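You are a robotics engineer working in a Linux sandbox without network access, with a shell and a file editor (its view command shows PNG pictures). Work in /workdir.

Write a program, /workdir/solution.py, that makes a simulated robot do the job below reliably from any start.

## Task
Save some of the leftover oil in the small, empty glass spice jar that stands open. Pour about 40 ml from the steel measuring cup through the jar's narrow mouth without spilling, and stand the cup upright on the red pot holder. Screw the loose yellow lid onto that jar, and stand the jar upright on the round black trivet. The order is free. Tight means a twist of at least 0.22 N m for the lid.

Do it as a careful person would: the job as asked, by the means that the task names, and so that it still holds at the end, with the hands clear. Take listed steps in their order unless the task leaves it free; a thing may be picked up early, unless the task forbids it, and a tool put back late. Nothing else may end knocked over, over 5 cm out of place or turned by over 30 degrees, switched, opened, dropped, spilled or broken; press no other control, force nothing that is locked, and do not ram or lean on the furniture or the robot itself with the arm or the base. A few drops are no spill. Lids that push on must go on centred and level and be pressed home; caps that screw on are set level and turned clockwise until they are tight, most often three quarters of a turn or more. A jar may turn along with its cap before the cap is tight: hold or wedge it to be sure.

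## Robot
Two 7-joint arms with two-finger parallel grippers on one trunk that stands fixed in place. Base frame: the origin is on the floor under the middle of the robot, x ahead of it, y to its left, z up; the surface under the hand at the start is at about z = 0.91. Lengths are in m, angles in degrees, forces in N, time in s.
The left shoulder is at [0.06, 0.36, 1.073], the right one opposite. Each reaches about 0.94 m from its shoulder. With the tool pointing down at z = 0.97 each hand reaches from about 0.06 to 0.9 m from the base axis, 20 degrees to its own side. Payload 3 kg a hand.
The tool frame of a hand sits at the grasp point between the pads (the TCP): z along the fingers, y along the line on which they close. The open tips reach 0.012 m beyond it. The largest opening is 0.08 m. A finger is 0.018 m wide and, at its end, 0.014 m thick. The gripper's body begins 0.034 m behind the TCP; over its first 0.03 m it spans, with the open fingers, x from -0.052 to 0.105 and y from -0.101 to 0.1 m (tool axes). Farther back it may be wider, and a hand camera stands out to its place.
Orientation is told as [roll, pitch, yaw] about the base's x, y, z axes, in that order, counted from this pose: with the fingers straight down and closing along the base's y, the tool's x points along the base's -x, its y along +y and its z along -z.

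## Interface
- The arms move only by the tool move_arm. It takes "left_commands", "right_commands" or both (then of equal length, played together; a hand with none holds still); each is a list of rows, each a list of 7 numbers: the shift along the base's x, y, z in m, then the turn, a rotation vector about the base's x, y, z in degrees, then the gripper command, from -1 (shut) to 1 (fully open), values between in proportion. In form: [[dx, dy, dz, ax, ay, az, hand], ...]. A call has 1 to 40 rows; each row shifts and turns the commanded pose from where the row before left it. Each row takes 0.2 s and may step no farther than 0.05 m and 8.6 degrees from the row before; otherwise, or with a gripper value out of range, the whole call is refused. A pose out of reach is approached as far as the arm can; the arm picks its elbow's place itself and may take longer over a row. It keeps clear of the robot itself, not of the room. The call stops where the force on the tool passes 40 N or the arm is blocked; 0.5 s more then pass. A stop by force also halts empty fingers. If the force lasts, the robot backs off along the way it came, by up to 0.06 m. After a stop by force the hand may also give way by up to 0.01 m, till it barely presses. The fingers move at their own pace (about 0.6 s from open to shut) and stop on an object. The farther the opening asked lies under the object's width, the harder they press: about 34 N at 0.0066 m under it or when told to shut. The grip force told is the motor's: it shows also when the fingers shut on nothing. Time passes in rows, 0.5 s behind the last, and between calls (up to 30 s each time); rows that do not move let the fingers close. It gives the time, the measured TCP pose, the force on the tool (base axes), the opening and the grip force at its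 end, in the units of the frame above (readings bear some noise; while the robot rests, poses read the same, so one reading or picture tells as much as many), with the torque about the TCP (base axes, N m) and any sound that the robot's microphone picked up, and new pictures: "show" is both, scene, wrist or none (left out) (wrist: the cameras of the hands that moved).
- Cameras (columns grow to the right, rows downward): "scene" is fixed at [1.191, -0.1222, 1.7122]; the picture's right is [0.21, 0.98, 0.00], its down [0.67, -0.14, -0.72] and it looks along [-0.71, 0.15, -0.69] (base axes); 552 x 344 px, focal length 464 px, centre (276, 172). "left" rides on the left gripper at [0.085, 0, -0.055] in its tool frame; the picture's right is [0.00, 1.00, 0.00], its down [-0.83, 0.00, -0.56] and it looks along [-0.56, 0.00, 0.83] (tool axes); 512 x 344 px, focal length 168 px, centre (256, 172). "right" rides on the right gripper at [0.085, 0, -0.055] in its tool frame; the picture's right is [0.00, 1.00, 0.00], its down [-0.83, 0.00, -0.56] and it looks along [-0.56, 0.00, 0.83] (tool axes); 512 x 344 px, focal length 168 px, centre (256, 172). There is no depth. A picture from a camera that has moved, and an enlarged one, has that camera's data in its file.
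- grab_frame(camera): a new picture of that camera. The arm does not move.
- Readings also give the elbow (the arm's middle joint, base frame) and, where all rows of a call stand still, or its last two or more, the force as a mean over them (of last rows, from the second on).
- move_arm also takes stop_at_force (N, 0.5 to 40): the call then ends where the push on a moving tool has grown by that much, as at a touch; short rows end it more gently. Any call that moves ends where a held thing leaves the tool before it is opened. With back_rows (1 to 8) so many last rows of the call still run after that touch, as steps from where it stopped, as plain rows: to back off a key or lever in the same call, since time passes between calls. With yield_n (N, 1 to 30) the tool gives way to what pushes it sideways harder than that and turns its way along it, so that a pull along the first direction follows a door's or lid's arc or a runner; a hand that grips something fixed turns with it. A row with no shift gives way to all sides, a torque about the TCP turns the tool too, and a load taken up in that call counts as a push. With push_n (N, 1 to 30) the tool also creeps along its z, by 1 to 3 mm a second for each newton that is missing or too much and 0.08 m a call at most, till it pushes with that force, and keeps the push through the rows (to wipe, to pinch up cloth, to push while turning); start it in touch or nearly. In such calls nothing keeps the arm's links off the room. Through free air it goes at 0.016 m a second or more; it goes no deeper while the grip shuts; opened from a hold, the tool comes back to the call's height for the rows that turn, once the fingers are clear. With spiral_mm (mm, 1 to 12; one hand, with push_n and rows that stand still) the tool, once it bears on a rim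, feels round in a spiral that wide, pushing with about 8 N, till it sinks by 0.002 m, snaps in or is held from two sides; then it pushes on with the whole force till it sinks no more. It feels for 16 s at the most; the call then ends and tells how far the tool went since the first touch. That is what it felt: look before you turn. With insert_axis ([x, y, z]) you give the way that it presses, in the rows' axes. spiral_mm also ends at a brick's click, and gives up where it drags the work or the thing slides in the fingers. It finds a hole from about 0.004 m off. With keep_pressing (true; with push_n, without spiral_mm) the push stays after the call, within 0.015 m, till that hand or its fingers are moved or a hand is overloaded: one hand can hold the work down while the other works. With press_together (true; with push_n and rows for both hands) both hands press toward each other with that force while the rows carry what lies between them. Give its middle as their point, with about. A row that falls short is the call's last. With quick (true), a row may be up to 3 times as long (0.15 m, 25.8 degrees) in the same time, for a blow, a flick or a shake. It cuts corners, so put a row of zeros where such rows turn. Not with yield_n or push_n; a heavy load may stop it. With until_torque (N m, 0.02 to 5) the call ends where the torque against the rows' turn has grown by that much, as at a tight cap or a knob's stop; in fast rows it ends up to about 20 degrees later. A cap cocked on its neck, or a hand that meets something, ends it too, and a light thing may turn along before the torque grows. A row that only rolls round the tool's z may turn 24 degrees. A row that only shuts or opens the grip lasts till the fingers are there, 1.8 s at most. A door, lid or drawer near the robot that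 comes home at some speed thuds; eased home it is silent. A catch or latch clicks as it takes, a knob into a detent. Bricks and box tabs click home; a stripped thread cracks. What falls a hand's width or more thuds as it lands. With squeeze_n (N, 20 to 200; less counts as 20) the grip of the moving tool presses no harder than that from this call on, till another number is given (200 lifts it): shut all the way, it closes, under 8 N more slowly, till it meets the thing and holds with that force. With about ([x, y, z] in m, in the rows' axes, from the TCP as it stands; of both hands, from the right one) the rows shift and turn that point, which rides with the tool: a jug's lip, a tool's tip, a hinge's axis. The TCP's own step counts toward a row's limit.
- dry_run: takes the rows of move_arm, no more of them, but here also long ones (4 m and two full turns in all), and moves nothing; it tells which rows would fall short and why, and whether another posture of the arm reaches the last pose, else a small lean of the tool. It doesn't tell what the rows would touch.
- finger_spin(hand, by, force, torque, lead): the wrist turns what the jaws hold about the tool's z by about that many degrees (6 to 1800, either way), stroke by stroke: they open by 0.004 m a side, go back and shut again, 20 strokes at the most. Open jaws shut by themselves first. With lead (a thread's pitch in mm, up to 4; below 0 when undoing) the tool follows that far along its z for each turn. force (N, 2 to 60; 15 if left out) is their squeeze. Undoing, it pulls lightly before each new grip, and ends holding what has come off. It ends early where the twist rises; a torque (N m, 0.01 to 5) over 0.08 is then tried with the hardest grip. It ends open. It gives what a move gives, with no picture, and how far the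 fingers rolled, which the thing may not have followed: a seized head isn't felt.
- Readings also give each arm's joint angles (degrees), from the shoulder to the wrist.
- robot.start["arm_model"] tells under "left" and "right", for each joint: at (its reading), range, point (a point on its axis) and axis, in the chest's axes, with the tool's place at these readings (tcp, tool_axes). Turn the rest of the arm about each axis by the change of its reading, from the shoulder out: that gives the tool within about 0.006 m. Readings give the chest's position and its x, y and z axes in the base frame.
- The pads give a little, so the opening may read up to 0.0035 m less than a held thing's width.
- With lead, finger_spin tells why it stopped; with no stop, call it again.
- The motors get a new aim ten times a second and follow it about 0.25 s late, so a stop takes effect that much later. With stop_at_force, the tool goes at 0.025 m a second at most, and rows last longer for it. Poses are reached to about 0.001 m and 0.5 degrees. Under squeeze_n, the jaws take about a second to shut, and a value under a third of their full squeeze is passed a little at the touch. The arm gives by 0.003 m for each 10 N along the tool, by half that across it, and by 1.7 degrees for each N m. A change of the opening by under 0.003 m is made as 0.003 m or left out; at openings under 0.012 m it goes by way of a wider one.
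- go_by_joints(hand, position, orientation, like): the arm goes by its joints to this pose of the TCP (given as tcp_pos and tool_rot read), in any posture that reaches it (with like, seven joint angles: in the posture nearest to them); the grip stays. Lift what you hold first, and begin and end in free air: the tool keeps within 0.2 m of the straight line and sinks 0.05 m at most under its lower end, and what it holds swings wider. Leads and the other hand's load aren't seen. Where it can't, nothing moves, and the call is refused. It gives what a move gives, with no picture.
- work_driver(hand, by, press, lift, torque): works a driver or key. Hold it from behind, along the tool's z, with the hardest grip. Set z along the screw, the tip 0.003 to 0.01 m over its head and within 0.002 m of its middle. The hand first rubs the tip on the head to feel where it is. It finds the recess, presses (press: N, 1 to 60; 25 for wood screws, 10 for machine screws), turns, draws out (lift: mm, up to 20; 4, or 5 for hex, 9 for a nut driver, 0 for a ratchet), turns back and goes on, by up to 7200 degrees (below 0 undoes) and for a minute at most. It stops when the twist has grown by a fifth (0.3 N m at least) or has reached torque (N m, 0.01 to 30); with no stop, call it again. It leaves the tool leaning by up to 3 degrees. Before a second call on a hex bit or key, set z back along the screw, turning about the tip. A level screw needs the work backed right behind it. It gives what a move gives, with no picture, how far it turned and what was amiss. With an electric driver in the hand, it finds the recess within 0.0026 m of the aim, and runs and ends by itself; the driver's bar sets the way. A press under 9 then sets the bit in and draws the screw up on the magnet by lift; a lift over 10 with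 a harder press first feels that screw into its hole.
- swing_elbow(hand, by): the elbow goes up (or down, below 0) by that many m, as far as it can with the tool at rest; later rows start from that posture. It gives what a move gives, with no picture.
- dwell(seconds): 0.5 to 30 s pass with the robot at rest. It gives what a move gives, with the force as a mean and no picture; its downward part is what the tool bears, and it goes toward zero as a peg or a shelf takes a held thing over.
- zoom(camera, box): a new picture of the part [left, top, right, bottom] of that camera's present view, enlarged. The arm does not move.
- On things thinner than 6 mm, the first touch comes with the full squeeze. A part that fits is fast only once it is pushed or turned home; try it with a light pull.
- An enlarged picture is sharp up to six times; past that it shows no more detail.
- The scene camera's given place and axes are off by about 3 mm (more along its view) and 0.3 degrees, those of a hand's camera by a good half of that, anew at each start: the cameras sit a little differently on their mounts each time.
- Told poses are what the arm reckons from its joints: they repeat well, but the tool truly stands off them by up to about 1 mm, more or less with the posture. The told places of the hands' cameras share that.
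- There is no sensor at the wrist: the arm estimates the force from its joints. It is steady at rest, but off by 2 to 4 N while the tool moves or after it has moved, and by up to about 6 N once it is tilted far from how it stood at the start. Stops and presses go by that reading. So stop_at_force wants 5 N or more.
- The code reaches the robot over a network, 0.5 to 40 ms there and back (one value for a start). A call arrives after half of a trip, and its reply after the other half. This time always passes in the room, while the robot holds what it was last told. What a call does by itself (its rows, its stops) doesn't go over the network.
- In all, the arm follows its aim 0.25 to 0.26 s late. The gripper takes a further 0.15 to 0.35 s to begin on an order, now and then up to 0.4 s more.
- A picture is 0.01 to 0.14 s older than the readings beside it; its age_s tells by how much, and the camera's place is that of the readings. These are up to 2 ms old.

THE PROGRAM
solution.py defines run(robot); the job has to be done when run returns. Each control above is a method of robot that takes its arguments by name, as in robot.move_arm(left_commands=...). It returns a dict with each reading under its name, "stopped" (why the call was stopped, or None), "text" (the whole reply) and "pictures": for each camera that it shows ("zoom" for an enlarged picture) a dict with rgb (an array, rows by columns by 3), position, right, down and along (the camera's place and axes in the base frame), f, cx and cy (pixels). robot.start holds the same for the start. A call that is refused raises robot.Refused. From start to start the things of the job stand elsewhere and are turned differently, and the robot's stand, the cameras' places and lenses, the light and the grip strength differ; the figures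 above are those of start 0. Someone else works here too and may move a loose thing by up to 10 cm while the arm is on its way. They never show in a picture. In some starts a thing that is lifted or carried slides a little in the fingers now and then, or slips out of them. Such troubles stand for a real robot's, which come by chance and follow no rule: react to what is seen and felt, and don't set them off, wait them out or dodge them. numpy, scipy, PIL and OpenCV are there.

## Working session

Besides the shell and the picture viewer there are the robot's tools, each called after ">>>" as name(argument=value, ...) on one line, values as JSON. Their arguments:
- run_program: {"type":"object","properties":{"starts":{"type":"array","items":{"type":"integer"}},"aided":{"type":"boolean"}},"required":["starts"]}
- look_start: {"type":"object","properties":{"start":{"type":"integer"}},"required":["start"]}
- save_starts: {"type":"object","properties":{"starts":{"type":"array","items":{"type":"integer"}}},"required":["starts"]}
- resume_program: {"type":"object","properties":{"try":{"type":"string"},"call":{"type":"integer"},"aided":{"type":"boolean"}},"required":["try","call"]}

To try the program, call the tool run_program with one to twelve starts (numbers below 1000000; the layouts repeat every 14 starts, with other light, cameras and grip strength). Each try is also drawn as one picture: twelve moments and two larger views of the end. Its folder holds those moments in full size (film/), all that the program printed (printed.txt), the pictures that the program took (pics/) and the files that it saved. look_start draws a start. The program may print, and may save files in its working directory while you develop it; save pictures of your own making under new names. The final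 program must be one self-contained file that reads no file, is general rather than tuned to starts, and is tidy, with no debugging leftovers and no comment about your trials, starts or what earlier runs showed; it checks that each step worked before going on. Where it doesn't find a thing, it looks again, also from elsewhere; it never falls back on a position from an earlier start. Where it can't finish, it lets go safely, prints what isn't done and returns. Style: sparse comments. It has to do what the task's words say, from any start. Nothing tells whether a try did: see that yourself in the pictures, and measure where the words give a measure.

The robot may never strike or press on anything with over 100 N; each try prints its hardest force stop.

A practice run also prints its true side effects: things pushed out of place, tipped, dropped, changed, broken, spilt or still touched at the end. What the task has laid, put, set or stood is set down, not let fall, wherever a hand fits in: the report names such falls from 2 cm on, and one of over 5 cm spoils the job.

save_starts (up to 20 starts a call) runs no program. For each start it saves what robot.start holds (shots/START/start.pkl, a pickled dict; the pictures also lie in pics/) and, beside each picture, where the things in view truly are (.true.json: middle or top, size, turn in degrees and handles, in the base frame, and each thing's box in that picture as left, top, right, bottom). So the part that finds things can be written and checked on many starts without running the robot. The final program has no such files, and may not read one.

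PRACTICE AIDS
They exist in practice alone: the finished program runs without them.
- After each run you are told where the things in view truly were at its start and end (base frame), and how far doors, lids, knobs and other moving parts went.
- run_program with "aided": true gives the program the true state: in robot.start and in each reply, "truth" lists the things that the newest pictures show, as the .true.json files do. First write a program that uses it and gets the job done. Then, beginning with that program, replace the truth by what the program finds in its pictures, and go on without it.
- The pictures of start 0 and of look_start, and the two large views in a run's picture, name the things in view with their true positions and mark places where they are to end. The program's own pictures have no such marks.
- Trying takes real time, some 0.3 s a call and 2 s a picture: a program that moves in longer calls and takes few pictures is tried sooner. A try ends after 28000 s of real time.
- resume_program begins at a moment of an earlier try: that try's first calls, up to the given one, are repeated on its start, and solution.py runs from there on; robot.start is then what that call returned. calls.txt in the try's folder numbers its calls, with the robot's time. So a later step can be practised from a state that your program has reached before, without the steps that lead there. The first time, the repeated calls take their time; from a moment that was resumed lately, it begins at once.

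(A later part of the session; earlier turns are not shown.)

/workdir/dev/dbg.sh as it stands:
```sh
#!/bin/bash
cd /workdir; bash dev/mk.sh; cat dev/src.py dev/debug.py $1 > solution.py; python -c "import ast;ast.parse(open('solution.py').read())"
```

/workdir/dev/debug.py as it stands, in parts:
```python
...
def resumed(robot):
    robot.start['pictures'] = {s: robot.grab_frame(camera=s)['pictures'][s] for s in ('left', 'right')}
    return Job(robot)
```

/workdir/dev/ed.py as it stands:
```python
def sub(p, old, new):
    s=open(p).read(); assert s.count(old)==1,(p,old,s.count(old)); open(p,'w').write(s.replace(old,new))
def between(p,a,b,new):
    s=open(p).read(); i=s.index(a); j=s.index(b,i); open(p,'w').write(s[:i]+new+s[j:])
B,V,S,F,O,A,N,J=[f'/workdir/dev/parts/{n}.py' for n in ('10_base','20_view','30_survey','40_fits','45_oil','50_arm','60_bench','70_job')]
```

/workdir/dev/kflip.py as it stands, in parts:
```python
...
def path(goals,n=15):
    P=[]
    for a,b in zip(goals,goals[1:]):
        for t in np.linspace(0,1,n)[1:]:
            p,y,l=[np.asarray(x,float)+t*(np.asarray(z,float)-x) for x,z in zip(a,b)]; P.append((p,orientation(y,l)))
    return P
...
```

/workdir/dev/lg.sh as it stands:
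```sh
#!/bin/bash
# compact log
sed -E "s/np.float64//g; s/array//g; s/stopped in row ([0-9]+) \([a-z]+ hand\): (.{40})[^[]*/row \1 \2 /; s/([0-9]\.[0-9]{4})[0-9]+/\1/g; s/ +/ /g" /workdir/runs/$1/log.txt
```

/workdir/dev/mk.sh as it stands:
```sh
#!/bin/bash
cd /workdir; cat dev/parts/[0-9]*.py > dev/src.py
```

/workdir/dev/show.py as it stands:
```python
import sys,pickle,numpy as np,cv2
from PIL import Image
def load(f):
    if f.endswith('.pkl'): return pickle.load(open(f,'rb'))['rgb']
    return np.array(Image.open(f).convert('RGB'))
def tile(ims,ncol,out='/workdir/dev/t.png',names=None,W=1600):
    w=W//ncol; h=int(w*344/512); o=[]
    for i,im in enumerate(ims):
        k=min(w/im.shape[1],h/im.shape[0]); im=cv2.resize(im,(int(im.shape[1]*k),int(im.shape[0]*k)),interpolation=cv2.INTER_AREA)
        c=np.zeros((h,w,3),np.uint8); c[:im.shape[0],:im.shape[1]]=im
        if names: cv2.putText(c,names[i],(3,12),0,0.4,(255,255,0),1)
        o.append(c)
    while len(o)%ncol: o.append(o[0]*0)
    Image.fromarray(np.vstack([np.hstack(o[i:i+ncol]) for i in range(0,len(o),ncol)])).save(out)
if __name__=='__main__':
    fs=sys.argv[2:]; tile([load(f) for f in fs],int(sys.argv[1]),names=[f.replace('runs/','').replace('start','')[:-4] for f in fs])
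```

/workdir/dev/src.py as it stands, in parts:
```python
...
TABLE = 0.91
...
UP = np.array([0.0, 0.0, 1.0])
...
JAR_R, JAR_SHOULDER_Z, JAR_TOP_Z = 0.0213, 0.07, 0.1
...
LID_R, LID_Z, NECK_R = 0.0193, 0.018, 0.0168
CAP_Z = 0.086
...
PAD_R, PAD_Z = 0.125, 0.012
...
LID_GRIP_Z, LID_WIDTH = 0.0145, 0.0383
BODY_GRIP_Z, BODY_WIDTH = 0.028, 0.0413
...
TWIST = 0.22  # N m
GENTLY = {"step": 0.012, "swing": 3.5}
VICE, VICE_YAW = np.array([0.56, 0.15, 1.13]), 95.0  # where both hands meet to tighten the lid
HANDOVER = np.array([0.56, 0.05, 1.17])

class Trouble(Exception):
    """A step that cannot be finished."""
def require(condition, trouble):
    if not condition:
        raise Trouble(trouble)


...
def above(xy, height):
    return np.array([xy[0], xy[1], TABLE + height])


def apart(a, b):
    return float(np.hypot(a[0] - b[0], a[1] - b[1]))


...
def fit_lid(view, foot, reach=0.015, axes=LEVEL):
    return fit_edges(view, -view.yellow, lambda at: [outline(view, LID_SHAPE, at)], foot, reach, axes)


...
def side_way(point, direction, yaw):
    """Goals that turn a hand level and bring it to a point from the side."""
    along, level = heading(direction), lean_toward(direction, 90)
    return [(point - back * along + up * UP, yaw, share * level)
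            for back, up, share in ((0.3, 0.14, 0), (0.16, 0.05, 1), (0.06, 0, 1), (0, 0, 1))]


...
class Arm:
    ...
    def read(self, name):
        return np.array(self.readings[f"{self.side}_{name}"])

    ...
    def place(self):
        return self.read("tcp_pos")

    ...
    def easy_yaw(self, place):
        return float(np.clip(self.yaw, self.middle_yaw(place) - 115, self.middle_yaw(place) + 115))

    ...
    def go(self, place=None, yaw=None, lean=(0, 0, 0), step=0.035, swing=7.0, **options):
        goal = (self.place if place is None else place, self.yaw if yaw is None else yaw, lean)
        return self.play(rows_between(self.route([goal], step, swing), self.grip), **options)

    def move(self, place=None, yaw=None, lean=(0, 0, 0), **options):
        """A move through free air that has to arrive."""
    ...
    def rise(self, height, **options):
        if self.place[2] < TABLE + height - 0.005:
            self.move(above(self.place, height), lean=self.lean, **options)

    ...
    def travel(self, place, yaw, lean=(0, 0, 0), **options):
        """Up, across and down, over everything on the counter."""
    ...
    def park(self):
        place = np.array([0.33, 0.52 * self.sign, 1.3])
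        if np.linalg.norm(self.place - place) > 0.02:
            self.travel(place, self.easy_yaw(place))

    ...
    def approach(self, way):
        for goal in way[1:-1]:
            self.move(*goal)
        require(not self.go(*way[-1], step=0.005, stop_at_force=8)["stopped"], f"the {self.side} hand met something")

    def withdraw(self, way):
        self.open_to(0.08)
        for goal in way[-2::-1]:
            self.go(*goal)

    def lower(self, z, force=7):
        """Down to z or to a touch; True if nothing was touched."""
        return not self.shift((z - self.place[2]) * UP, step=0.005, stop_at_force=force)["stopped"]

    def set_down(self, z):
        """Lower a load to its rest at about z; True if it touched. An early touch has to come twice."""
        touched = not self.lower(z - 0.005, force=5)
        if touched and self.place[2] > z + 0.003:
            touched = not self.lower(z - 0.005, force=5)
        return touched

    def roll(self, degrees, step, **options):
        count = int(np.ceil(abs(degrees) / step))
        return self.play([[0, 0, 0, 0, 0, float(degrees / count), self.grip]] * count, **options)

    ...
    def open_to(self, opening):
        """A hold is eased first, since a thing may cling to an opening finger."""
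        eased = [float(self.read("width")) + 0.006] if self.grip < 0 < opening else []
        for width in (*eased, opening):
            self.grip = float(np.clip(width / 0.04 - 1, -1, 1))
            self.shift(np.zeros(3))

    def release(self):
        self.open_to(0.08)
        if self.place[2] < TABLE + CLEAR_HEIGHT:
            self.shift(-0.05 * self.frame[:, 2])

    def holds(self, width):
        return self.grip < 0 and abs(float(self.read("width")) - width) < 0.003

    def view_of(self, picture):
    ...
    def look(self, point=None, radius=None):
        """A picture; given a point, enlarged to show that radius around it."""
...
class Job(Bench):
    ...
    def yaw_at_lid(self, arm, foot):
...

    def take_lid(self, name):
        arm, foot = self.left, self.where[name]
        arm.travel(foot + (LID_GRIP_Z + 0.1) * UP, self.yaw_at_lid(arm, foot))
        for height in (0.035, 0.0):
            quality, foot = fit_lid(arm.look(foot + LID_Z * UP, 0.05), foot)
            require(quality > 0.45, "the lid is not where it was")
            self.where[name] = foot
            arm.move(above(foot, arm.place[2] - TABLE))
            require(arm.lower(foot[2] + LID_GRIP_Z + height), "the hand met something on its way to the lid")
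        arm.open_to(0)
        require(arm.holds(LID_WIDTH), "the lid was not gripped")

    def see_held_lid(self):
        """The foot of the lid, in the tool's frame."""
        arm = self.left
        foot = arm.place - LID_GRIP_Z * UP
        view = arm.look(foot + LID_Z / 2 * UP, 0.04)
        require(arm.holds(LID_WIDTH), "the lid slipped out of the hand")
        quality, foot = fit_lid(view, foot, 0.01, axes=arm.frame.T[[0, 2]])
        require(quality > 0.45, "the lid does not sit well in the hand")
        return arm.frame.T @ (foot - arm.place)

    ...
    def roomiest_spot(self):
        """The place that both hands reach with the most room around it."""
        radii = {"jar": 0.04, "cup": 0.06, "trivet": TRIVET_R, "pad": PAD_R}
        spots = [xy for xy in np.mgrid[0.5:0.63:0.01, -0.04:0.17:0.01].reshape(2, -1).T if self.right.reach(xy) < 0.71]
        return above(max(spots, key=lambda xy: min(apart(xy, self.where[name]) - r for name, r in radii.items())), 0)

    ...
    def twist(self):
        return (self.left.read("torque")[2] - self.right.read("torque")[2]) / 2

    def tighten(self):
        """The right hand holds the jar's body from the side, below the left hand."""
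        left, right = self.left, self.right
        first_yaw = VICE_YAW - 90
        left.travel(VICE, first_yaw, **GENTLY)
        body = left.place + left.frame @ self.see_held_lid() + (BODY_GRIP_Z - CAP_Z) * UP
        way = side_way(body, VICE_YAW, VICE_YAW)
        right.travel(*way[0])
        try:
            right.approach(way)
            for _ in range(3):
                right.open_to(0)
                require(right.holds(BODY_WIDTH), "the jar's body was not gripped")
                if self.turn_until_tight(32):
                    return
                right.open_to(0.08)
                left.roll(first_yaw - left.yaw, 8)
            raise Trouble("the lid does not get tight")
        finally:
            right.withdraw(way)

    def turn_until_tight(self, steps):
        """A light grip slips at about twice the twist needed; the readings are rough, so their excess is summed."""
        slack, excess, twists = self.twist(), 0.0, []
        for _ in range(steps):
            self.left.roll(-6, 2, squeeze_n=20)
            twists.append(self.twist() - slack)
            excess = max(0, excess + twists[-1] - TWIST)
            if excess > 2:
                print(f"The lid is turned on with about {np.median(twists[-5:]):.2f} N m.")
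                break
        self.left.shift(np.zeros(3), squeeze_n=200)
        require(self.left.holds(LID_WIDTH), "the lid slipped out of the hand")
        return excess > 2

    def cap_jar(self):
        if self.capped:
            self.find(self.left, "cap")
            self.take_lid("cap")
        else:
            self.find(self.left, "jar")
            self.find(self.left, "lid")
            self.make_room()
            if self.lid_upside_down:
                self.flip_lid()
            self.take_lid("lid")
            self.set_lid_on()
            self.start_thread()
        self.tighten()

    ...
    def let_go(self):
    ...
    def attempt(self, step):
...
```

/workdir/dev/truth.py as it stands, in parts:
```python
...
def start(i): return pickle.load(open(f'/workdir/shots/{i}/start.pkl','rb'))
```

View /workdir/dev/t.png

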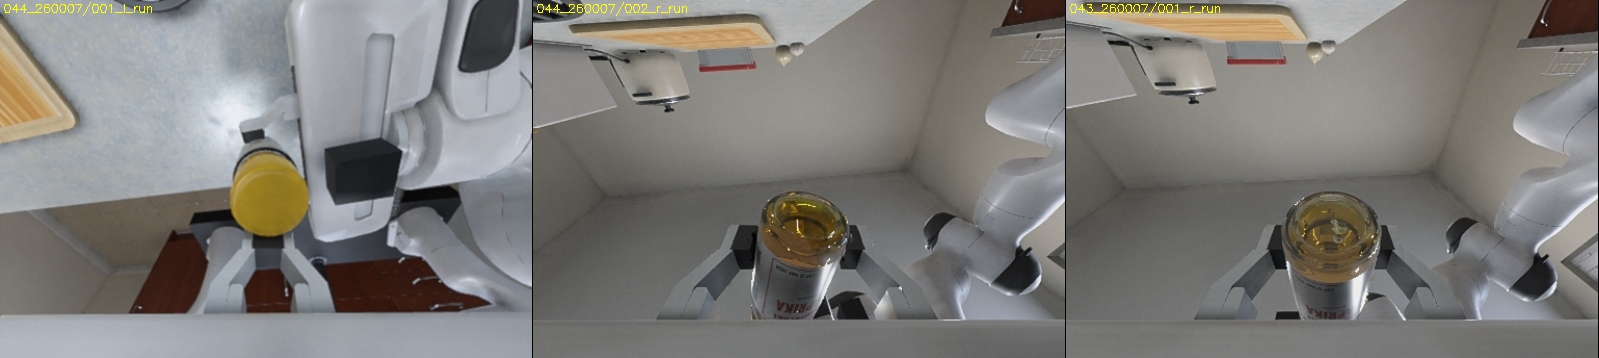

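```bash
cd /workdir; cp dev/bak/final_v2.py /tmp/final_v2.py; grep -rlE "crack|strip" runs/*/log.txt runs/*/printed.txt 2>/dev/null | head; cat dev/p_twist.py | head -30; for d in 036_start302 036_start305 036_start309; do echo $d $(bash dev/lg.sh $d | grep -E "right open_to \[0" | tail -3 | head -2 | sed -E 's/.*(w [0-9.]+ g [0-9.]+).*t=([0-9]+)/\1 t=\2/' | tr '\n' ' '); python - <<E
calls=[l.split() for l in open('runs/$d/calls.txt')]
seq=''.join({'move_arm':'m','dwell':'d','grab_frame':'f','zoom':'z','go_by_joints':'j'}[c[3]] for c in calls)
import re
m=list(re.finditer(r'dzj(m{15,})',seq))[-1]; print(' right shut at call',m.start(1)+5, calls[m.start(1)+4])
E
done
```

```text
def run(robot):
    job = Job(robot)
    L, R = job.left, job.right
    L.grip = R.grip = -1.0
    _roll = L.roll
    def roll(*a, **k):
        r = _roll(*a, show='scene', **k); T = true_now(r)
        log('   twist', round(job.twist(), 2), 'Ryaw', round(R.yaw, 2), {k: (T[k]['yaw'], T[k]['centre']) for k in ('jar', 'lid') if k in T}, wrap(T['lid']['yaw'] - T['jar']['yaw']))
        return r
    L.roll = roll
    log('slack', job.twist())
    job.turn_until_tight(32)
    R.open_to(0.08)
    L.roll(1, 1)
036_start302 w 0.0423 g 43.6 t=374 w 0.0801 g 0.1 t=389
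 right shut at call 185 ['185', '373.5', 's', 'move_arm']
036_start305 w 0.0413 g 41.7 t=430 w 0.0799 g 0.1 t=454
 right shut at call 214 ['214', '430.3', 's', 'move_arm']
036_start309 w 0.0413 g 35.5 t=446 w 0.0799 g 0.0 t=464
 right shut at call 216 ['216', '446.0', 's', 'move_arm']
```

```bash
cd /workdir; cat > dev/p_vice.py <<'E'


def run(robot):
    job = resumed(robot); L, R = job.left, job.right; L.grip = R.grip = -1.0
    out = [f'{job.twist():.2f}']; high = 0
    for k in range(30):
        r = L.roll(-6, 2)
        out.append(f'{job.twist():.2f}({L.read("torque")[2]:.2f},{R.read("torque")[2]:.2f})' + ('SOUND' if 'heard' in r['text'] else ''))
        high += job.twist() > 0.45
        if high >= 9: break
    print('g', L.read('gripper_force'), L.read('width'), R.read('width'), L.read('contact_force'), ' '.join(out))
E
bash dev/dbg.sh dev/p_vice.py
```

```text
(no output)
```

>>> resume_program(try="041_start260007", call=214)

```text
start 260007: the program ran to its end; ended at 443 s after 20 calls; force stops 0; side effects: spice jar is still touched; spice jar/cap is still touched; picture: runs/045_start260007/film.png
truly, at the start (base frame, m): measuring cup middle [0.485, -0.022, 0.936], turned -90.0 degrees; paprika jar middle [0.629, 0.002, 0.96], turned 162.0 degrees; pot holder middle [0.63, -0.29, 0.916], turned 90.0 degrees; trivet top [0.786, 0.239, 0.928], turned -107.0 degrees; lid middle [0.59, -0.43, 1.004], turned 90.0 degrees; oregano jar middle [0.59, -0.43, 0.96], turned 90.0 degrees; lid middle [0.57, 0.12, 0.919], turned 90.0 degrees; salt shaker middle [0.58, -0.57, 0.954], turned 90.0 degrees
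truly, at the end (base frame, m): measuring cup middle [0.647, -0.261, 0.947], turned 75.0 degrees; paprika jar middle [0.559, 0.151, 1.079], turned -56.0 degrees; pot holder middle [0.63, -0.29, 0.916], turned 90.0 degrees; trivet top [0.786, 0.239, 0.928], turned -107.0 degrees; lid middle [0.559, 0.151, 1.124], turned 84.0 degrees; trivet middle [0.786, 0.239, 0.919], turned -107.0 degrees
g 29.2 0.0384 0.0422 [-4.5 -0.3 -0.5] 0.11 0.06(0.12,0.00) 0.06(0.11,-0.01) 0.16(0.24,-0.09) 0.14(0.22,-0.06) 0.23(0.22,-0.23) 0.41(0.41,-0.42) 0.46(0.50,-0.43) 0.53(0.60,-0.45) 0.32(0.38,-0.25) 0.76(0.80,-0.71) 0.59(0.63,-0.56) 0.66(0.75,-0.56) 0.38(0.45,-0.30) 0.27(0.25,-0.29) 0.83(0.88,-0.79) 0.69(0.71,-0.66) 0.67(0.61,-0.72) 0.75(0.71,-0.79)
```

>>> resume_program(try="036_start302", call=185)

```text
start 302: the program ran to its end; ended at 393 s after 19 calls; force stops 0; side effects: spice jar is still touched; spice jar/cap is still touched; picture: runs/046_start302/film.png
truly, at the start (base frame, m): measuring cup middle [0.487, -0.132, 0.936], turned 3.0 degrees; paprika jar middle [0.564, 0.04, 0.96], turned -96.0 degrees; pot holder middle [0.58, -0.29, 0.916], turned 90.0 degrees; trivet top [0.623, 0.274, 0.928], turned 152.0 degrees; trivet middle [0.623, 0.274, 0.919], turned 152.0 degrees; lid middle [0.54, -0.43, 1.004], turned 90.0 degrees; lid middle [0.52, 0.12, 0.919], turned 90.0 degrees; oregano jar middle [0.54, -0.43, 0.96], turned 90.0 degrees
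truly, at the end (base frame, m): measuring cup middle [0.595, -0.262, 0.947], turned 75.0 degrees; paprika jar middle [0.56, 0.15, 1.079], turned 93.0 degrees; pot holder middle [0.58, -0.29, 0.916], turned 90.0 degrees; trivet top [0.623, 0.274, 0.928], turned 152.0 degrees; lid middle [0.56, 0.15, 1.124], turned 104.0 degrees; trivet middle [0.623, 0.274, 0.919], turned 152.0 degrees
truly, parts that move: heat dial turns from 0 (shut) to 180 (open) degrees: 0 at the start, 0 to 0 on the way, 0 at the end
g 44.7 0.0381 0.0423 [ 1.4  1.3 -3.6] -0.24 -0.20(-0.19,0.20) -0.14(-0.10,0.18) -0.11(-0.06,0.16) -0.07(-0.03,0.12) 0.09(0.13,-0.04) 0.17(0.23,-0.11) 0.21(0.22,-0.19) 0.30(0.34,-0.26) 0.73(0.77,-0.69) 1.23(1.25,-1.20) 1.02(0.94,-1.09) 0.95(0.89,-1.00) 0.71(0.70,-0.72) 1.10(1.10,-1.09) 0.93(0.97,-0.88) 0.81(0.82,-0.81) 0.64(0.66,-0.61)
```

```bash
cd /workdir; python - <<'E'
import sys; sys.path.insert(0,'dev')
from ed import *
sub(A,'''    def holds(self, width):
        return self.grip < 0 and abs(float(self.read("width")) - width) < 0.003
''','''    def holds(self, width, within=0.003):
        return self.grip < 0 and abs(float(self.read("width")) - width) < within
''')
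between(J,'    def take_lid(self, name):','    def see_held_lid','''    def grip_lid(self, foot, yaw):
        arm = self.left
        arm.travel(foot + (LID_GRIP_Z + 0.1) * UP, yaw)
        for height, reach in ((0.035, 0.03), (0.0, 0.015)):
            quality, foot = fit_lid(arm.look(foot + LID_Z * UP, 0.05), foot, reach)
            require(quality > 0.45, "the lid is not where it was")
            arm.move(above(foot, arm.place[2] - TABLE))
            require(arm.lower(foot[2] + LID_GRIP_Z + height), "the hand met something on its way to the lid")
        arm.open_to(0)
        require(arm.holds(LID_WIDTH), "the lid was not gripped")
        return foot

    def take_lid(self, name):
        self.where[name] = self.grip_lid(self.where[name], self.yaw_at_lid(self.left, self.where[name]))

''')
between(J,'    def tighten(self):','    def cap_jar','''    def tighten(self):
        """The right hand holds the jar's body from the side, and lets go only while the left one has the lid."""
        left, right = self.left, self.right
        left.travel(VICE, FIRST_TURN_YAW, **GENTLY)
        cap = left.place + left.frame @ self.see_held_lid()
        way = side_way(cap + (BODY_GRIP_Z - CAP_Z) * UP, VICE_YAW, VICE_YAW)
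        right.travel(*way[0])
        try:
            right.approach(way)
            for _ in range(3):
                slack = self.twist()
                right.open_to(0)
                require(right.holds(BODY_WIDTH), "the jar's body was not gripped")
                if self.turn_until_tight(slack):
                    return
                right.open_to(0.08)
                left.roll(FIRST_TURN_YAW - left.yaw, 8)
            raise Trouble("the lid does not get tight")
        finally:
            if right.holds(BODY_WIDTH, 0.01) and not self.regain_lid(cap):
                self.lay_jar_down()
            else:
                right.withdraw(way)

    def turn_until_tight(self, slack):
        """The readings are rough, so what the twist has over the one needed is summed."""
        excess, most = 0.0, 0.0
        for _ in range(48):
            self.left.roll(-4, 2)
            require(self.left.holds(LID_WIDTH), "the lid slipped out of the hand")
            twist = self.twist() - slack
            excess, most = max(0, excess + twist - 1.2 * TWIST), max(most, twist)
            if excess > 0.8:
                print(f"The lid is turned on with about {most:.2f} N m.")
                return True
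        return False

    def regain_lid(self, cap):
        arm = self.left
        for _ in range(4):
            if not arm.holds(LID_WIDTH):
                with suppress(Trouble):
                    arm.open_to(0.08)
                    arm.rise(cap[2] - TABLE + 0.06)
                    self.grip_lid(cap, FIRST_TURN_YAW)
        return arm.holds(LID_WIDTH)

    def lay_jar_down(self):
        """Held from the side, the capped jar can only be laid down."""
        arm, spot = self.right, self.roomiest_spot()
        self.left.release()
        self.left.park()
        arm.travel(spot + 0.06 * UP, arm.easy_yaw(spot), **GENTLY)
        arm.set_down(TABLE + JAR_R)
        arm.release()

''')
sub(B,'HANDOVER =','FIRST_TURN_YAW = VICE_YAW - 90\nHANDOVER =')
E
cat > dev/p_vice.py <<'E'


def run(robot):
    job = resumed(robot); L, R = job.left, job.right; L.grip = R.grip = -1.0
    job.where.update(jar=above([.629, .002], 0), cup=above([.63, -.3], PAD_Z), pad=above([.63, -.29], 0), trivet=above([.786, .239], 0), lid=above([.57, .12], 0), cap=above([.629, .002], CAP_Z))
    job.capped = True; job.in_jar = 40; L.white = R.white = (175., 178., 180.)
    cap = VICE - LID_GRIP_Z * UP
    way = side_way(cap + (BODY_GRIP_Z - CAP_Z) * UP, VICE_YAW, VICE_YAW)
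    print('right has it', R.holds(BODY_WIDTH, 0.01), 'regained', job.regain_lid(cap))
    R.withdraw(way); job.let_go()
    print(job.attempt(job.cap_jar), job.attempt(job.stand_jar)); job.let_go()
E
bash dev/dbg.sh dev/p_vice.py; awk 'length>120' dev/src.py
```

```text
(no output)
```

>>> resume_program(try="041_start260007", call=247)

```text
start 260007: the program ran to its end; ended at 1842 s after 1226 calls; force stops 0; side effects: spice jar tipped; spice jar was dropped, not set down; picture: runs/047_start260007/film.png
truly, at the start (base frame, m): measuring cup middle [0.485, -0.022, 0.936], turned -90.0 degrees; paprika jar middle [0.629, 0.002, 0.96], turned 162.0 degrees; pot holder middle [0.63, -0.29, 0.916], turned 90.0 degrees; trivet top [0.786, 0.239, 0.928], turned -107.0 degrees; lid middle [0.59, -0.43, 1.004], turned 90.0 degrees; oregano jar middle [0.59, -0.43, 0.96], turned 90.0 degrees; lid middle [0.57, 0.12, 0.919], turned 90.0 degrees; salt shaker middle [0.58, -0.57, 0.954], turned 90.0 degrees
truly, at the end (base frame, m): measuring cup middle [0.647, -0.261, 0.947], turned 75.0 degrees; paprika jar middle [0.581, 0.08, 0.932], turned 1.0 degrees; pot holder middle [0.63, -0.29, 0.916], turned 90.0 degrees; trivet top [0.786, 0.239, 0.928], turned -107.0 degrees; pepper mill middle [0.53, -0.65, 1.0], turned 90.0 degrees; lid middle [0.59, -0.43, 1.004], turned 90.0 degrees; salt shaker middle [0.58, -0.57, 0.954], turned 90.0 degrees; oregano jar middle [0.59, -0.43, 0.96], turned 90.0 degrees
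truly, parts that move: kitchen timer's dial turns from 0 (shut) to 355 (open) degrees: 0 at the start, 0 to 0 on the way, 0 at the end
right has it True regained False
Trouble: the cap was not found.
Trouble: the cap was not found.
Trouble: the cap was not found.
Trouble: the cap was not found.
Trouble: the cap was not found.
Trouble: the cap was not found.
Trouble: the cap was not found.
Trouble: the cap was not found.
Trouble: the cap was not found.
Trouble: the cap was not found.
Trouble: the cap was not found.
Trouble: the cap was not found.
Trouble: the cap was not found.
Trouble: the cap was not found.
Trouble: the cap was not found.
Trouble: the cap was not found.
False False
```

```bash
cd /workdir; d=$(ls runs | grep ^047); bash dev/lg.sh $d | grep -E "fit_lid|TROUBLE|!!|>>" | cut -c1-130 | head -20; bash dev/lg.sh $d | grep "roll" | sed -E 's/.*Tz ([-0-9.]+) ([-0-9.]+).*/\1,\2/' | tr '\n' ' '
```

```text
 fit_lid [0.03] -> (0.3635, ([0.5592, 0.1244, 1.1155]))
TROUBLE the lid is not where it was
 fit_lid [0.03] -> (0.3640, ([0.5595, 0.1243, 1.1155]))
TROUBLE the lid is not where it was
 fit_lid [0.03] -> (0.3630, ([0.5595, 0.1243, 1.1155]))
TROUBLE the lid is not where it was
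 fit_lid [0.03] -> (0.3613, ([0.5588, 0.1245, 1.1155]))
TROUBLE the lid is not where it was
 !! right move_arm None ['heard: thud'] [0.565 0.1463 1.0538] 0.0477
>> let_go []
>> find ['cap']
 fit_lid [0.04] -> (0.2361, ([0.5905, 0.0387, 0.996 ]))
 fit_lid [0.04] -> (0.2021, ([0.5815, 0.0488, 0.996 ]))
 fit_lid [0.04] -> (0.1997, ([0.581 , 0.0502, 0.996 ]))
 fit_lid [0.04] -> (0.2133, ([0.5791, 0.0515, 0.996 ]))
 fit_lid [0.04] -> (0.2099, ([0.5732, 0.0522, 0.996 ]))
 fit_lid [0.04] -> (0.2137, ([0.5797, 0.0522, 0.996 ]))
 fit_lid [0.04] -> (0.0360, ([ 0.6334, -0.1525, 0.996 ]))
 fit_lid [0.04] -> (0.0477, ([ 0.6308, -0.192 , 0.996 ]))
 fit_lid [0.04] -> (0.0279, ([ 0.581 , -0.1018, 0.996 ]))
```

```bash
cd /workdir; d=runs/047_start260007; python dev/show.py 3 $d/001*.pkl $d/004*.pkl $d/005*.pkl; bash dev/lg.sh 047_start260007 | head -8 | cut -c1-260
```

```text
 . left open_to [0.08] {} at [0.5532 0.148 1.1332] yaw -188.1 w 0.0800 g 0.0 F [-1.5 0.5 -1.6] Tz 0.09 -0.03 t=470
[001] t=478 look left grip_lid at [0.5601 0.1503 1.2305] yaw 5 q [ 2 -3 19 98 1 84 27] elb [0.12 0.33 1.39] {}
 fit_lid [0.03] -> (0.3635, ([0.5592, 0.1244, 1.1155]))
TROUBLE the lid is not where it was
 . left open_to [0.08] {} at [0.5601 0.1503 1.2304] yaw 5.3 w 0.0800 g 0.1 F [-2.3 0.4 0.4] Tz -0.04 -0.06 t=479
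[002] t=481 look left grip_lid at [0.56 0.1496 1.2302] yaw 5 q [ 2 -3 19 99 1 84 26] elb [0.12 0.33 1.39] {}
 fit_lid [0.03] -> (0.3640, ([0.5595, 0.1243, 1.1155]))
TROUBLE the lid is not where it was
```

View /workdir/dev/t.png

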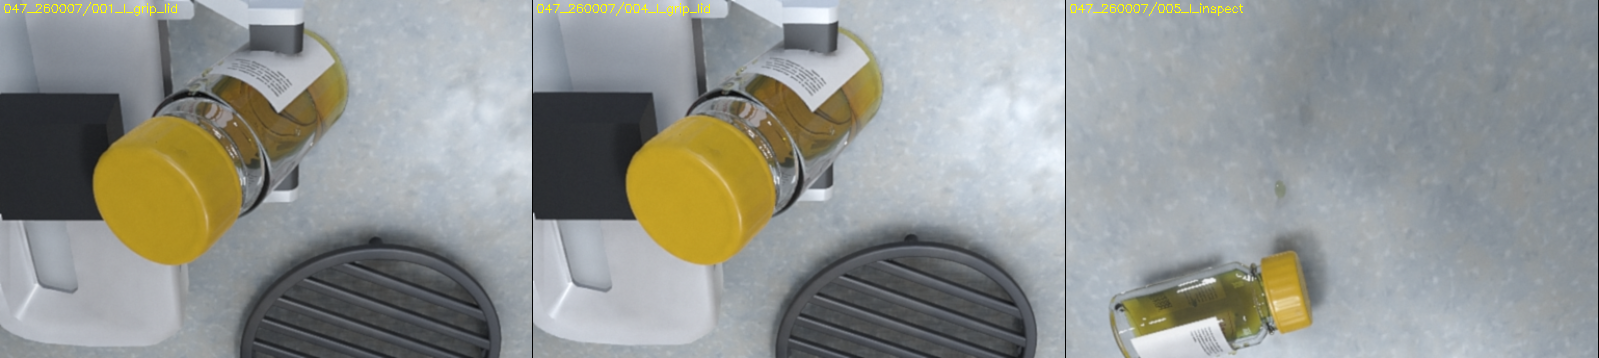

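```bash
cd /workdir; python - <<'E'
import sys; sys.path.insert(0,'dev')
from ed import *
sub(J,'def grip_lid(self, foot, yaw):','def grip_lid(self, foot, yaw, least=0.45):')
sub(J,'require(quality > 0.45, "the lid is not where it was")','require(quality > least, "the lid is not where it was")')
sub(J,'''    def regain_lid(self, cap):
''','''    def regain_lid(self, cap):
        """The jar may lean in the right hand; the lid, brought back to its place, rights it."""
''')
sub(J,'''                    self.grip_lid(cap, FIRST_TURN_YAW)
''','''                    self.grip_lid(cap, FIRST_TURN_YAW, least=0.25)
                    arm.go(VICE, step=0.002, stop_at_force=12)
''')
s=open('dev/p_vice.py').read()
s=s.replace("    R.withdraw(way); job.let_go()","    if not L.holds(LID_WIDTH):\n        job.lay_jar_down(); job.let_go(); return\n    L.look(); R.withdraw(way); job.let_go()")
open('dev/p_vice.py','w').write(s)
E
bash dev/dbg.sh dev/p_vice.py
```

```text
(no output)
```

>>> resume_program(try="041_start260007", call=247)

```text
start 260007: the program ran to its end; ended at 582 s after 75 calls; force stops 0; side effects: spice jar tipped; picture: runs/048_start260007/film.png
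truly, at the start (base frame, m): measuring cup middle [0.485, -0.022, 0.936], turned -90.0 degrees; paprika jar middle [0.629, 0.002, 0.96], turned 162.0 degrees; pot holder middle [0.63, -0.29, 0.916], turned 90.0 degrees; trivet top [0.786, 0.239, 0.928], turned -107.0 degrees; lid middle [0.59, -0.43, 1.004], turned 90.0 degrees; oregano jar middle [0.59, -0.43, 0.96], turned 90.0 degrees; lid middle [0.57, 0.12, 0.919], turned 90.0 degrees; salt shaker middle [0.58, -0.57, 0.954], turned 90.0 degrees
truly, at the end (base frame, m): measuring cup middle [0.647, -0.261, 0.947], turned 75.0 degrees; paprika jar middle [0.505, 0.182, 0.932], turned 3.0 degrees; pot holder middle [0.63, -0.29, 0.916], turned 90.0 degrees; trivet top [0.786, 0.239, 0.928], turned -107.0 degrees; pepper mill middle [0.53, -0.65, 1.0], turned 90.0 degrees; lid middle [0.59, -0.43, 1.004], turned 90.0 degrees; salt shaker middle [0.58, -0.57, 0.954], turned 90.0 degrees; oregano jar middle [0.59, -0.43, 0.96], turned 90.0 degrees
right has it True regained False
```

```bash
cd /workdir; d=$(ls runs | grep ^048); bash dev/lg.sh $d | grep -E "fit_lid|TROUBLE|!!|>>|left open_to \[0" | cut -c1-130 | head -16; bash dev/lg.sh $d | grep "roll" | sed -E 's/.*Tz ([-0-9.]+) ([-0-9.]+).*/\1,\2/' | tr '\n' ' '
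```

```text
 . left open_to [0.08] {} at [0.5532 0.148 1.1332] yaw -188.1 w 0.0800 g 0.0 F [-1.5 0.5 -1.6] Tz 0.09 -0.03 t=470
 fit_lid [0.03] -> (0.3642, ([0.5591, 0.1241, 1.1155]))
 fit_lid [0.015] -> (0.3430, ([0.5644, 0.1225, 1.1155]))
 . left open_to [0.0] {} at [0.5651 0.1257 1.1353] yaw 5.8 w 0.0048 g 29.5 F [-2.5 5.8 13.1] Tz 0.16 -0.13 t=492
TROUBLE the lid was not gripped
 . left open_to [0.08] {} at [0.5638 0.1227 1.1295] yaw 5.2 w 0.0797 g 0.1 F [-0.9 -0.2 0.9] Tz 0.16 0.03 t=495
 fit_lid [0.03] -> (0.3580, ([0.5587, 0.1241, 1.1155]))
 fit_lid [0.015] -> (0.3321, ([0.5635, 0.1221, 1.1155]))
 . left open_to [0.0] {} at [0.5646 0.1252 1.1357] yaw 5.5 w 0.0048 g 28.8 F [-1.6 7.2 10.2] Tz 0.27 -0.23 t=511
TROUBLE the lid was not gripped
 . left open_to [0.08] {} at [0.5628 0.1223 1.1302] yaw 4.9 w 0.0800 g 0.1 F [-0.9 -0.7 0.6] Tz 0.09 0.01 t=514
 fit_lid [0.03] -> (0.3587, ([0.559 , 0.1254, 1.1155]))
 fit_lid [0.015] -> (0.3014, ([0.5541, 0.1251, 1.1155]))
 . left open_to [0.0] {} at [0.5541 0.1259 1.1348] yaw 5.4 w 0.0058 g 28.7 F [-6.3 4. 8.7] Tz 0.33 -0.09 t=531
TROUBLE the lid was not gripped
 . left open_to [0.08] {} at [0.5534 0.1251 1.1292] yaw 5.1 w 0.0800 g 0.1 F [-2.7 0.8 -0.8] Tz 0.15 0.03 t=533
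```

```bash
cd /workdir; python - <<'E'
import sys; sys.path.insert(0,'dev')
from ed import *
old=open('dev/bak/parts_v3/70_job.py').read()
take=old[old.index('    def take_lid(self, name):'):old.index('    def see_held_lid')]
between(J,'    def grip_lid(self','    def see_held_lid',take)
between(J,'    def regain_lid','    def lay_jar_down','''    def regain_lid(self, cap):
        """The jar may lean in the right hand; then the lid lies lower, and the shutting fingers right it."""
        arm = self.left
        for _ in range(3):
            if arm.holds(LID_WIDTH):
                break
            with suppress(Trouble):
                arm.open_to(0.08)
                arm.rise(VICE[2] - TABLE + 0.05)
                arm.move(VICE + 0.1 * UP, FIRST_TURN_YAW)
                foot = fit_lid(arm.look(cap + LID_Z * UP, 0.05), cap, 0.03)[1]
                arm.move(foot + 0.05 * UP)
                arm.lower(VICE[2] - 0.35 * apart(foot, cap))
                arm.go(above(VICE, arm.place[2] - TABLE), step=0.002)
                arm.open_to(0)
        return arm.holds(LID_WIDTH)

''')
E
bash dev/dbg.sh dev/p_vice.py
```

```text
(no output)
```

>>> resume_program(try="041_start260007", call=247)

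```text
start 260007: the program ran to its end; ended at 1812 s after 1175 calls; force stops 0; side effects: spice jar tipped; spice jar was dropped, not set down; picture: runs/049_start260007/film.png
truly, at the start (base frame, m): measuring cup middle [0.485, -0.022, 0.936], turned -90.0 degrees; paprika jar middle [0.629, 0.002, 0.96], turned 162.0 degrees; pot holder middle [0.63, -0.29, 0.916], turned 90.0 degrees; trivet top [0.786, 0.239, 0.928], turned -107.0 degrees; lid middle [0.59, -0.43, 1.004], turned 90.0 degrees; oregano jar middle [0.59, -0.43, 0.96], turned 90.0 degrees; lid middle [0.57, 0.12, 0.919], turned 90.0 degrees; salt shaker middle [0.58, -0.57, 0.954], turned 90.0 degrees
truly, at the end (base frame, m): measuring cup middle [0.647, -0.261, 0.947], turned 75.0 degrees; paprika jar middle [0.506, 0.085, 0.932], turned -120.0 degrees; pot holder middle [0.63, -0.29, 0.916], turned 90.0 degrees; trivet top [0.786, 0.239, 0.928], turned -107.0 degrees; pepper mill middle [0.53, -0.65, 1.0], turned 90.0 degrees; lid middle [0.59, -0.43, 1.004], turned 90.0 degrees; salt shaker middle [0.58, -0.57, 0.954], turned 90.0 degrees; oregano jar middle [0.59, -0.43, 0.96], turned 90.0 degrees
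truly, parts that move: heat dial turns from 0 (shut) to 180 (open) degrees: 0 at the start, 0 to 0 on the way, 0 at the end; kitchen timer's dial turns from 0 (shut) to 355 (open) degrees: 0 at the start, 0 to 0 on the way, 0 at the end
right has it True regained True
Trouble: the lid does not sit well in the hand.
Trouble: stopped in row 25 (left hand): the held thing left the tool.
Trouble: the cap was not found.
Trouble: the cap was not found.
Trouble: the cap was not found.
Trouble: the cap was not found.
Trouble: the cap was not found.
Trouble: the cap was not found.
Trouble: the cap was not found.
Trouble: the cap was not found.
Trouble: the cap was not found.
Trouble: the cap was not found.
Trouble: the cap was not found.
Trouble: the cap was not found.
Trouble: the cap was not found.
Trouble: the cap was not found.
False False
```

```bash
cd /workdir; d=$(ls runs | grep ^049); bash dev/lg.sh $d | grep -E "fit_lid|TROUBLE|!!|>>|left open_to \[0.0\]" | cut -c1-130 | head -9; bash dev/lg.sh $d | grep "roll" | sed -E 's/.*Tz ([-0-9.]+) ([-0-9.]+).*/\1,\2/' | tr '\n' ' '
```

```text
 fit_lid [0.03] -> (0.3616, ([0.5588, 0.1247, 1.1155]))
 . left open_to [0.0] {} at [0.559 0.1478 1.1242] yaw 4.6 w 0.0390 g 28.4 F [-2.6 -5.5 8.6] Tz -0.12 0.1 t=488
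>> let_go []
>> put_lid_down []
 !! left move_arm row 5 the force on the tool changed by as much [] [0.6291 0.0018 1.0125] 0.0387
>> find ['cap']
 fit_lid [0.04] -> (0.7906, ([0.6274, 0.0105, 0.996 ]))
>> take_lid ['cap']
 fit_lid [] -> (0.6595, ([0.6292, 0.0101, 0.996 ]))
```

```bash
cd /workdir; d=049_start260007; bash dev/lg.sh $d | sed -n 5,42p | grep -vE "swing" | sed -E 's/ q \[.*//; s/stopped in row.*tool/SLIP/' | cut -c1-150; python dev/show.py 4 runs/$d/002*.pkl runs/$d/003*.pkl runs/$d/005*.pkl runs/$d/006*.pkl
```

```text
 . left open_to [0.0] {} at [0.559 0.1478 1.1242] yaw 4.6 w 0.0390 g 28.4 F [-2.6 -5.5 8.6] Tz -0.12 0.1 t=488
[002] t=489 look left run at [0.559 0.1478 1.1242] yaw 5
 . right open_to [0.08] {} at [0.5628 0.1504 1.0478] yaw 91.6 w 0.0800 g 0.0 F [ 1.6 -1.9 0.4] Tz 0.14 0.14 t=492
>> let_go []
 . right open_to [0.08] {} at [ 0.5868 -0.1488 1.1979] yaw 95.3 w 0.0800 g 0.0 F [ 1.2 -0.9 -0.2] Tz 0.13 0.05 t=498
>> put_lid_down []
 !! left move_arm row 5 the force on the tool changed by as much [] [0.6291 0.0018 1.0125] 0.0387
 . left lower [1.0055] {'force': 5} at [0.6291 0.0018 1.0125] yaw 2.5 w 0.0387 g 28.9 F [-3.3 -0.5 -0.8] Tz 0.12 -0.05 t=510
 . left open_to [0.08] {} at [0.6287 0.0011 1.0116] yaw 2.6 w 0.0797 g 0.1 F [-2.6 -0.9 -0.4] Tz 0.14 -0.05 t=512
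 . left open_to [0.08] {} at [0.6281 0.0013 1.0618] yaw 2.6 w 0.0797 g 0.1 F [-2. 0.3 -0.1] Tz -0.14 -0.06 t=515
>> find ['cap']
[003] t=527 look left inspect at [0.5453 0.0197 1.1667] yaw -192
 fit_lid [0.04] -> (0.7906, ([0.6274, 0.0105, 0.996 ]))
<< find [0.6274 0.0105 0.996 ]
>> take_lid ['cap']
[004] t=529 look left take_lid at [0.6278 0.0105 1.1097] yaw -191
 fit_lid [] -> (0.6595, ([0.6292, 0.0101, 0.996 ]))
 . left lower [1.0455] {} at [0.6288 0.0096 1.0453] yaw -191.2 w 0.0797 g 0.0 F [-1.8 -0.5 0.1] Tz 0.16 -0.07 t=533
[005] t=534 look left take_lid at [0.6287 0.0096 1.0454] yaw -191
 fit_lid [] -> (0.4775, ([0.6308, 0.0091, 0.996 ]))
 . left lower [1.0105] {} at [0.6312 0.0093 1.0111] yaw -191.2 w 0.0797 g 0.0 F [-0.6 0.9 -0.1] Tz 0.2 -0.07 t=537
 . left open_to [0.0] {} at [0.6312 0.0094 1.0112] yaw -191.2 w 0.0384 g 29.3 F [-0.3 1.2 -0.1] Tz 0.18 -0.07 t=538
>> tighten []
>> see_held_lid []
[006] t=553 look left see_held_lid at [0.5598 0.1498 1.1298] yaw 5
 fit_lid [0.01] -> (0.4431, ([0.5624, 0.1499, 1.1129]))
TROUBLE the lid does not sit well in the hand
>> let_go []
 . right open_to [0.08] {} at [ 0.3307 -0.5195 1.2996] yaw 95.4 w 0.0800 g 0.0 F [ 2.2 -1.6 -0.5] Tz 0.07 -0.05 t=554
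>> put_lid_down []
 !! left move_arm row 5 the force on the tool changed by as much [] [0.631 0.0093 1.0111] 0.0384
 . left lower [1.0055] {'force': 5} at [0.631 0.0093 1.0111] yaw 3.2 w 0.0384 g 29.1 F [-0.4 1.2 -1.4] Tz 0.24 -0.05 t=561
 . left open_to [0.08] {} at [0.631 0.0089 1.0102] yaw 3.2 w 0.0800 g 0.1 F [-0.2 1.2 -1.2] Tz 0.24 -0.05 t=565
 . left open_to [0.08] {} at [0.6308 0.0092 1.0602] yaw 3.2 w 0.0800 g 0.1 F [-1.8 -0.9 -0.2] Tz 0.0 -0.04 t=567
```

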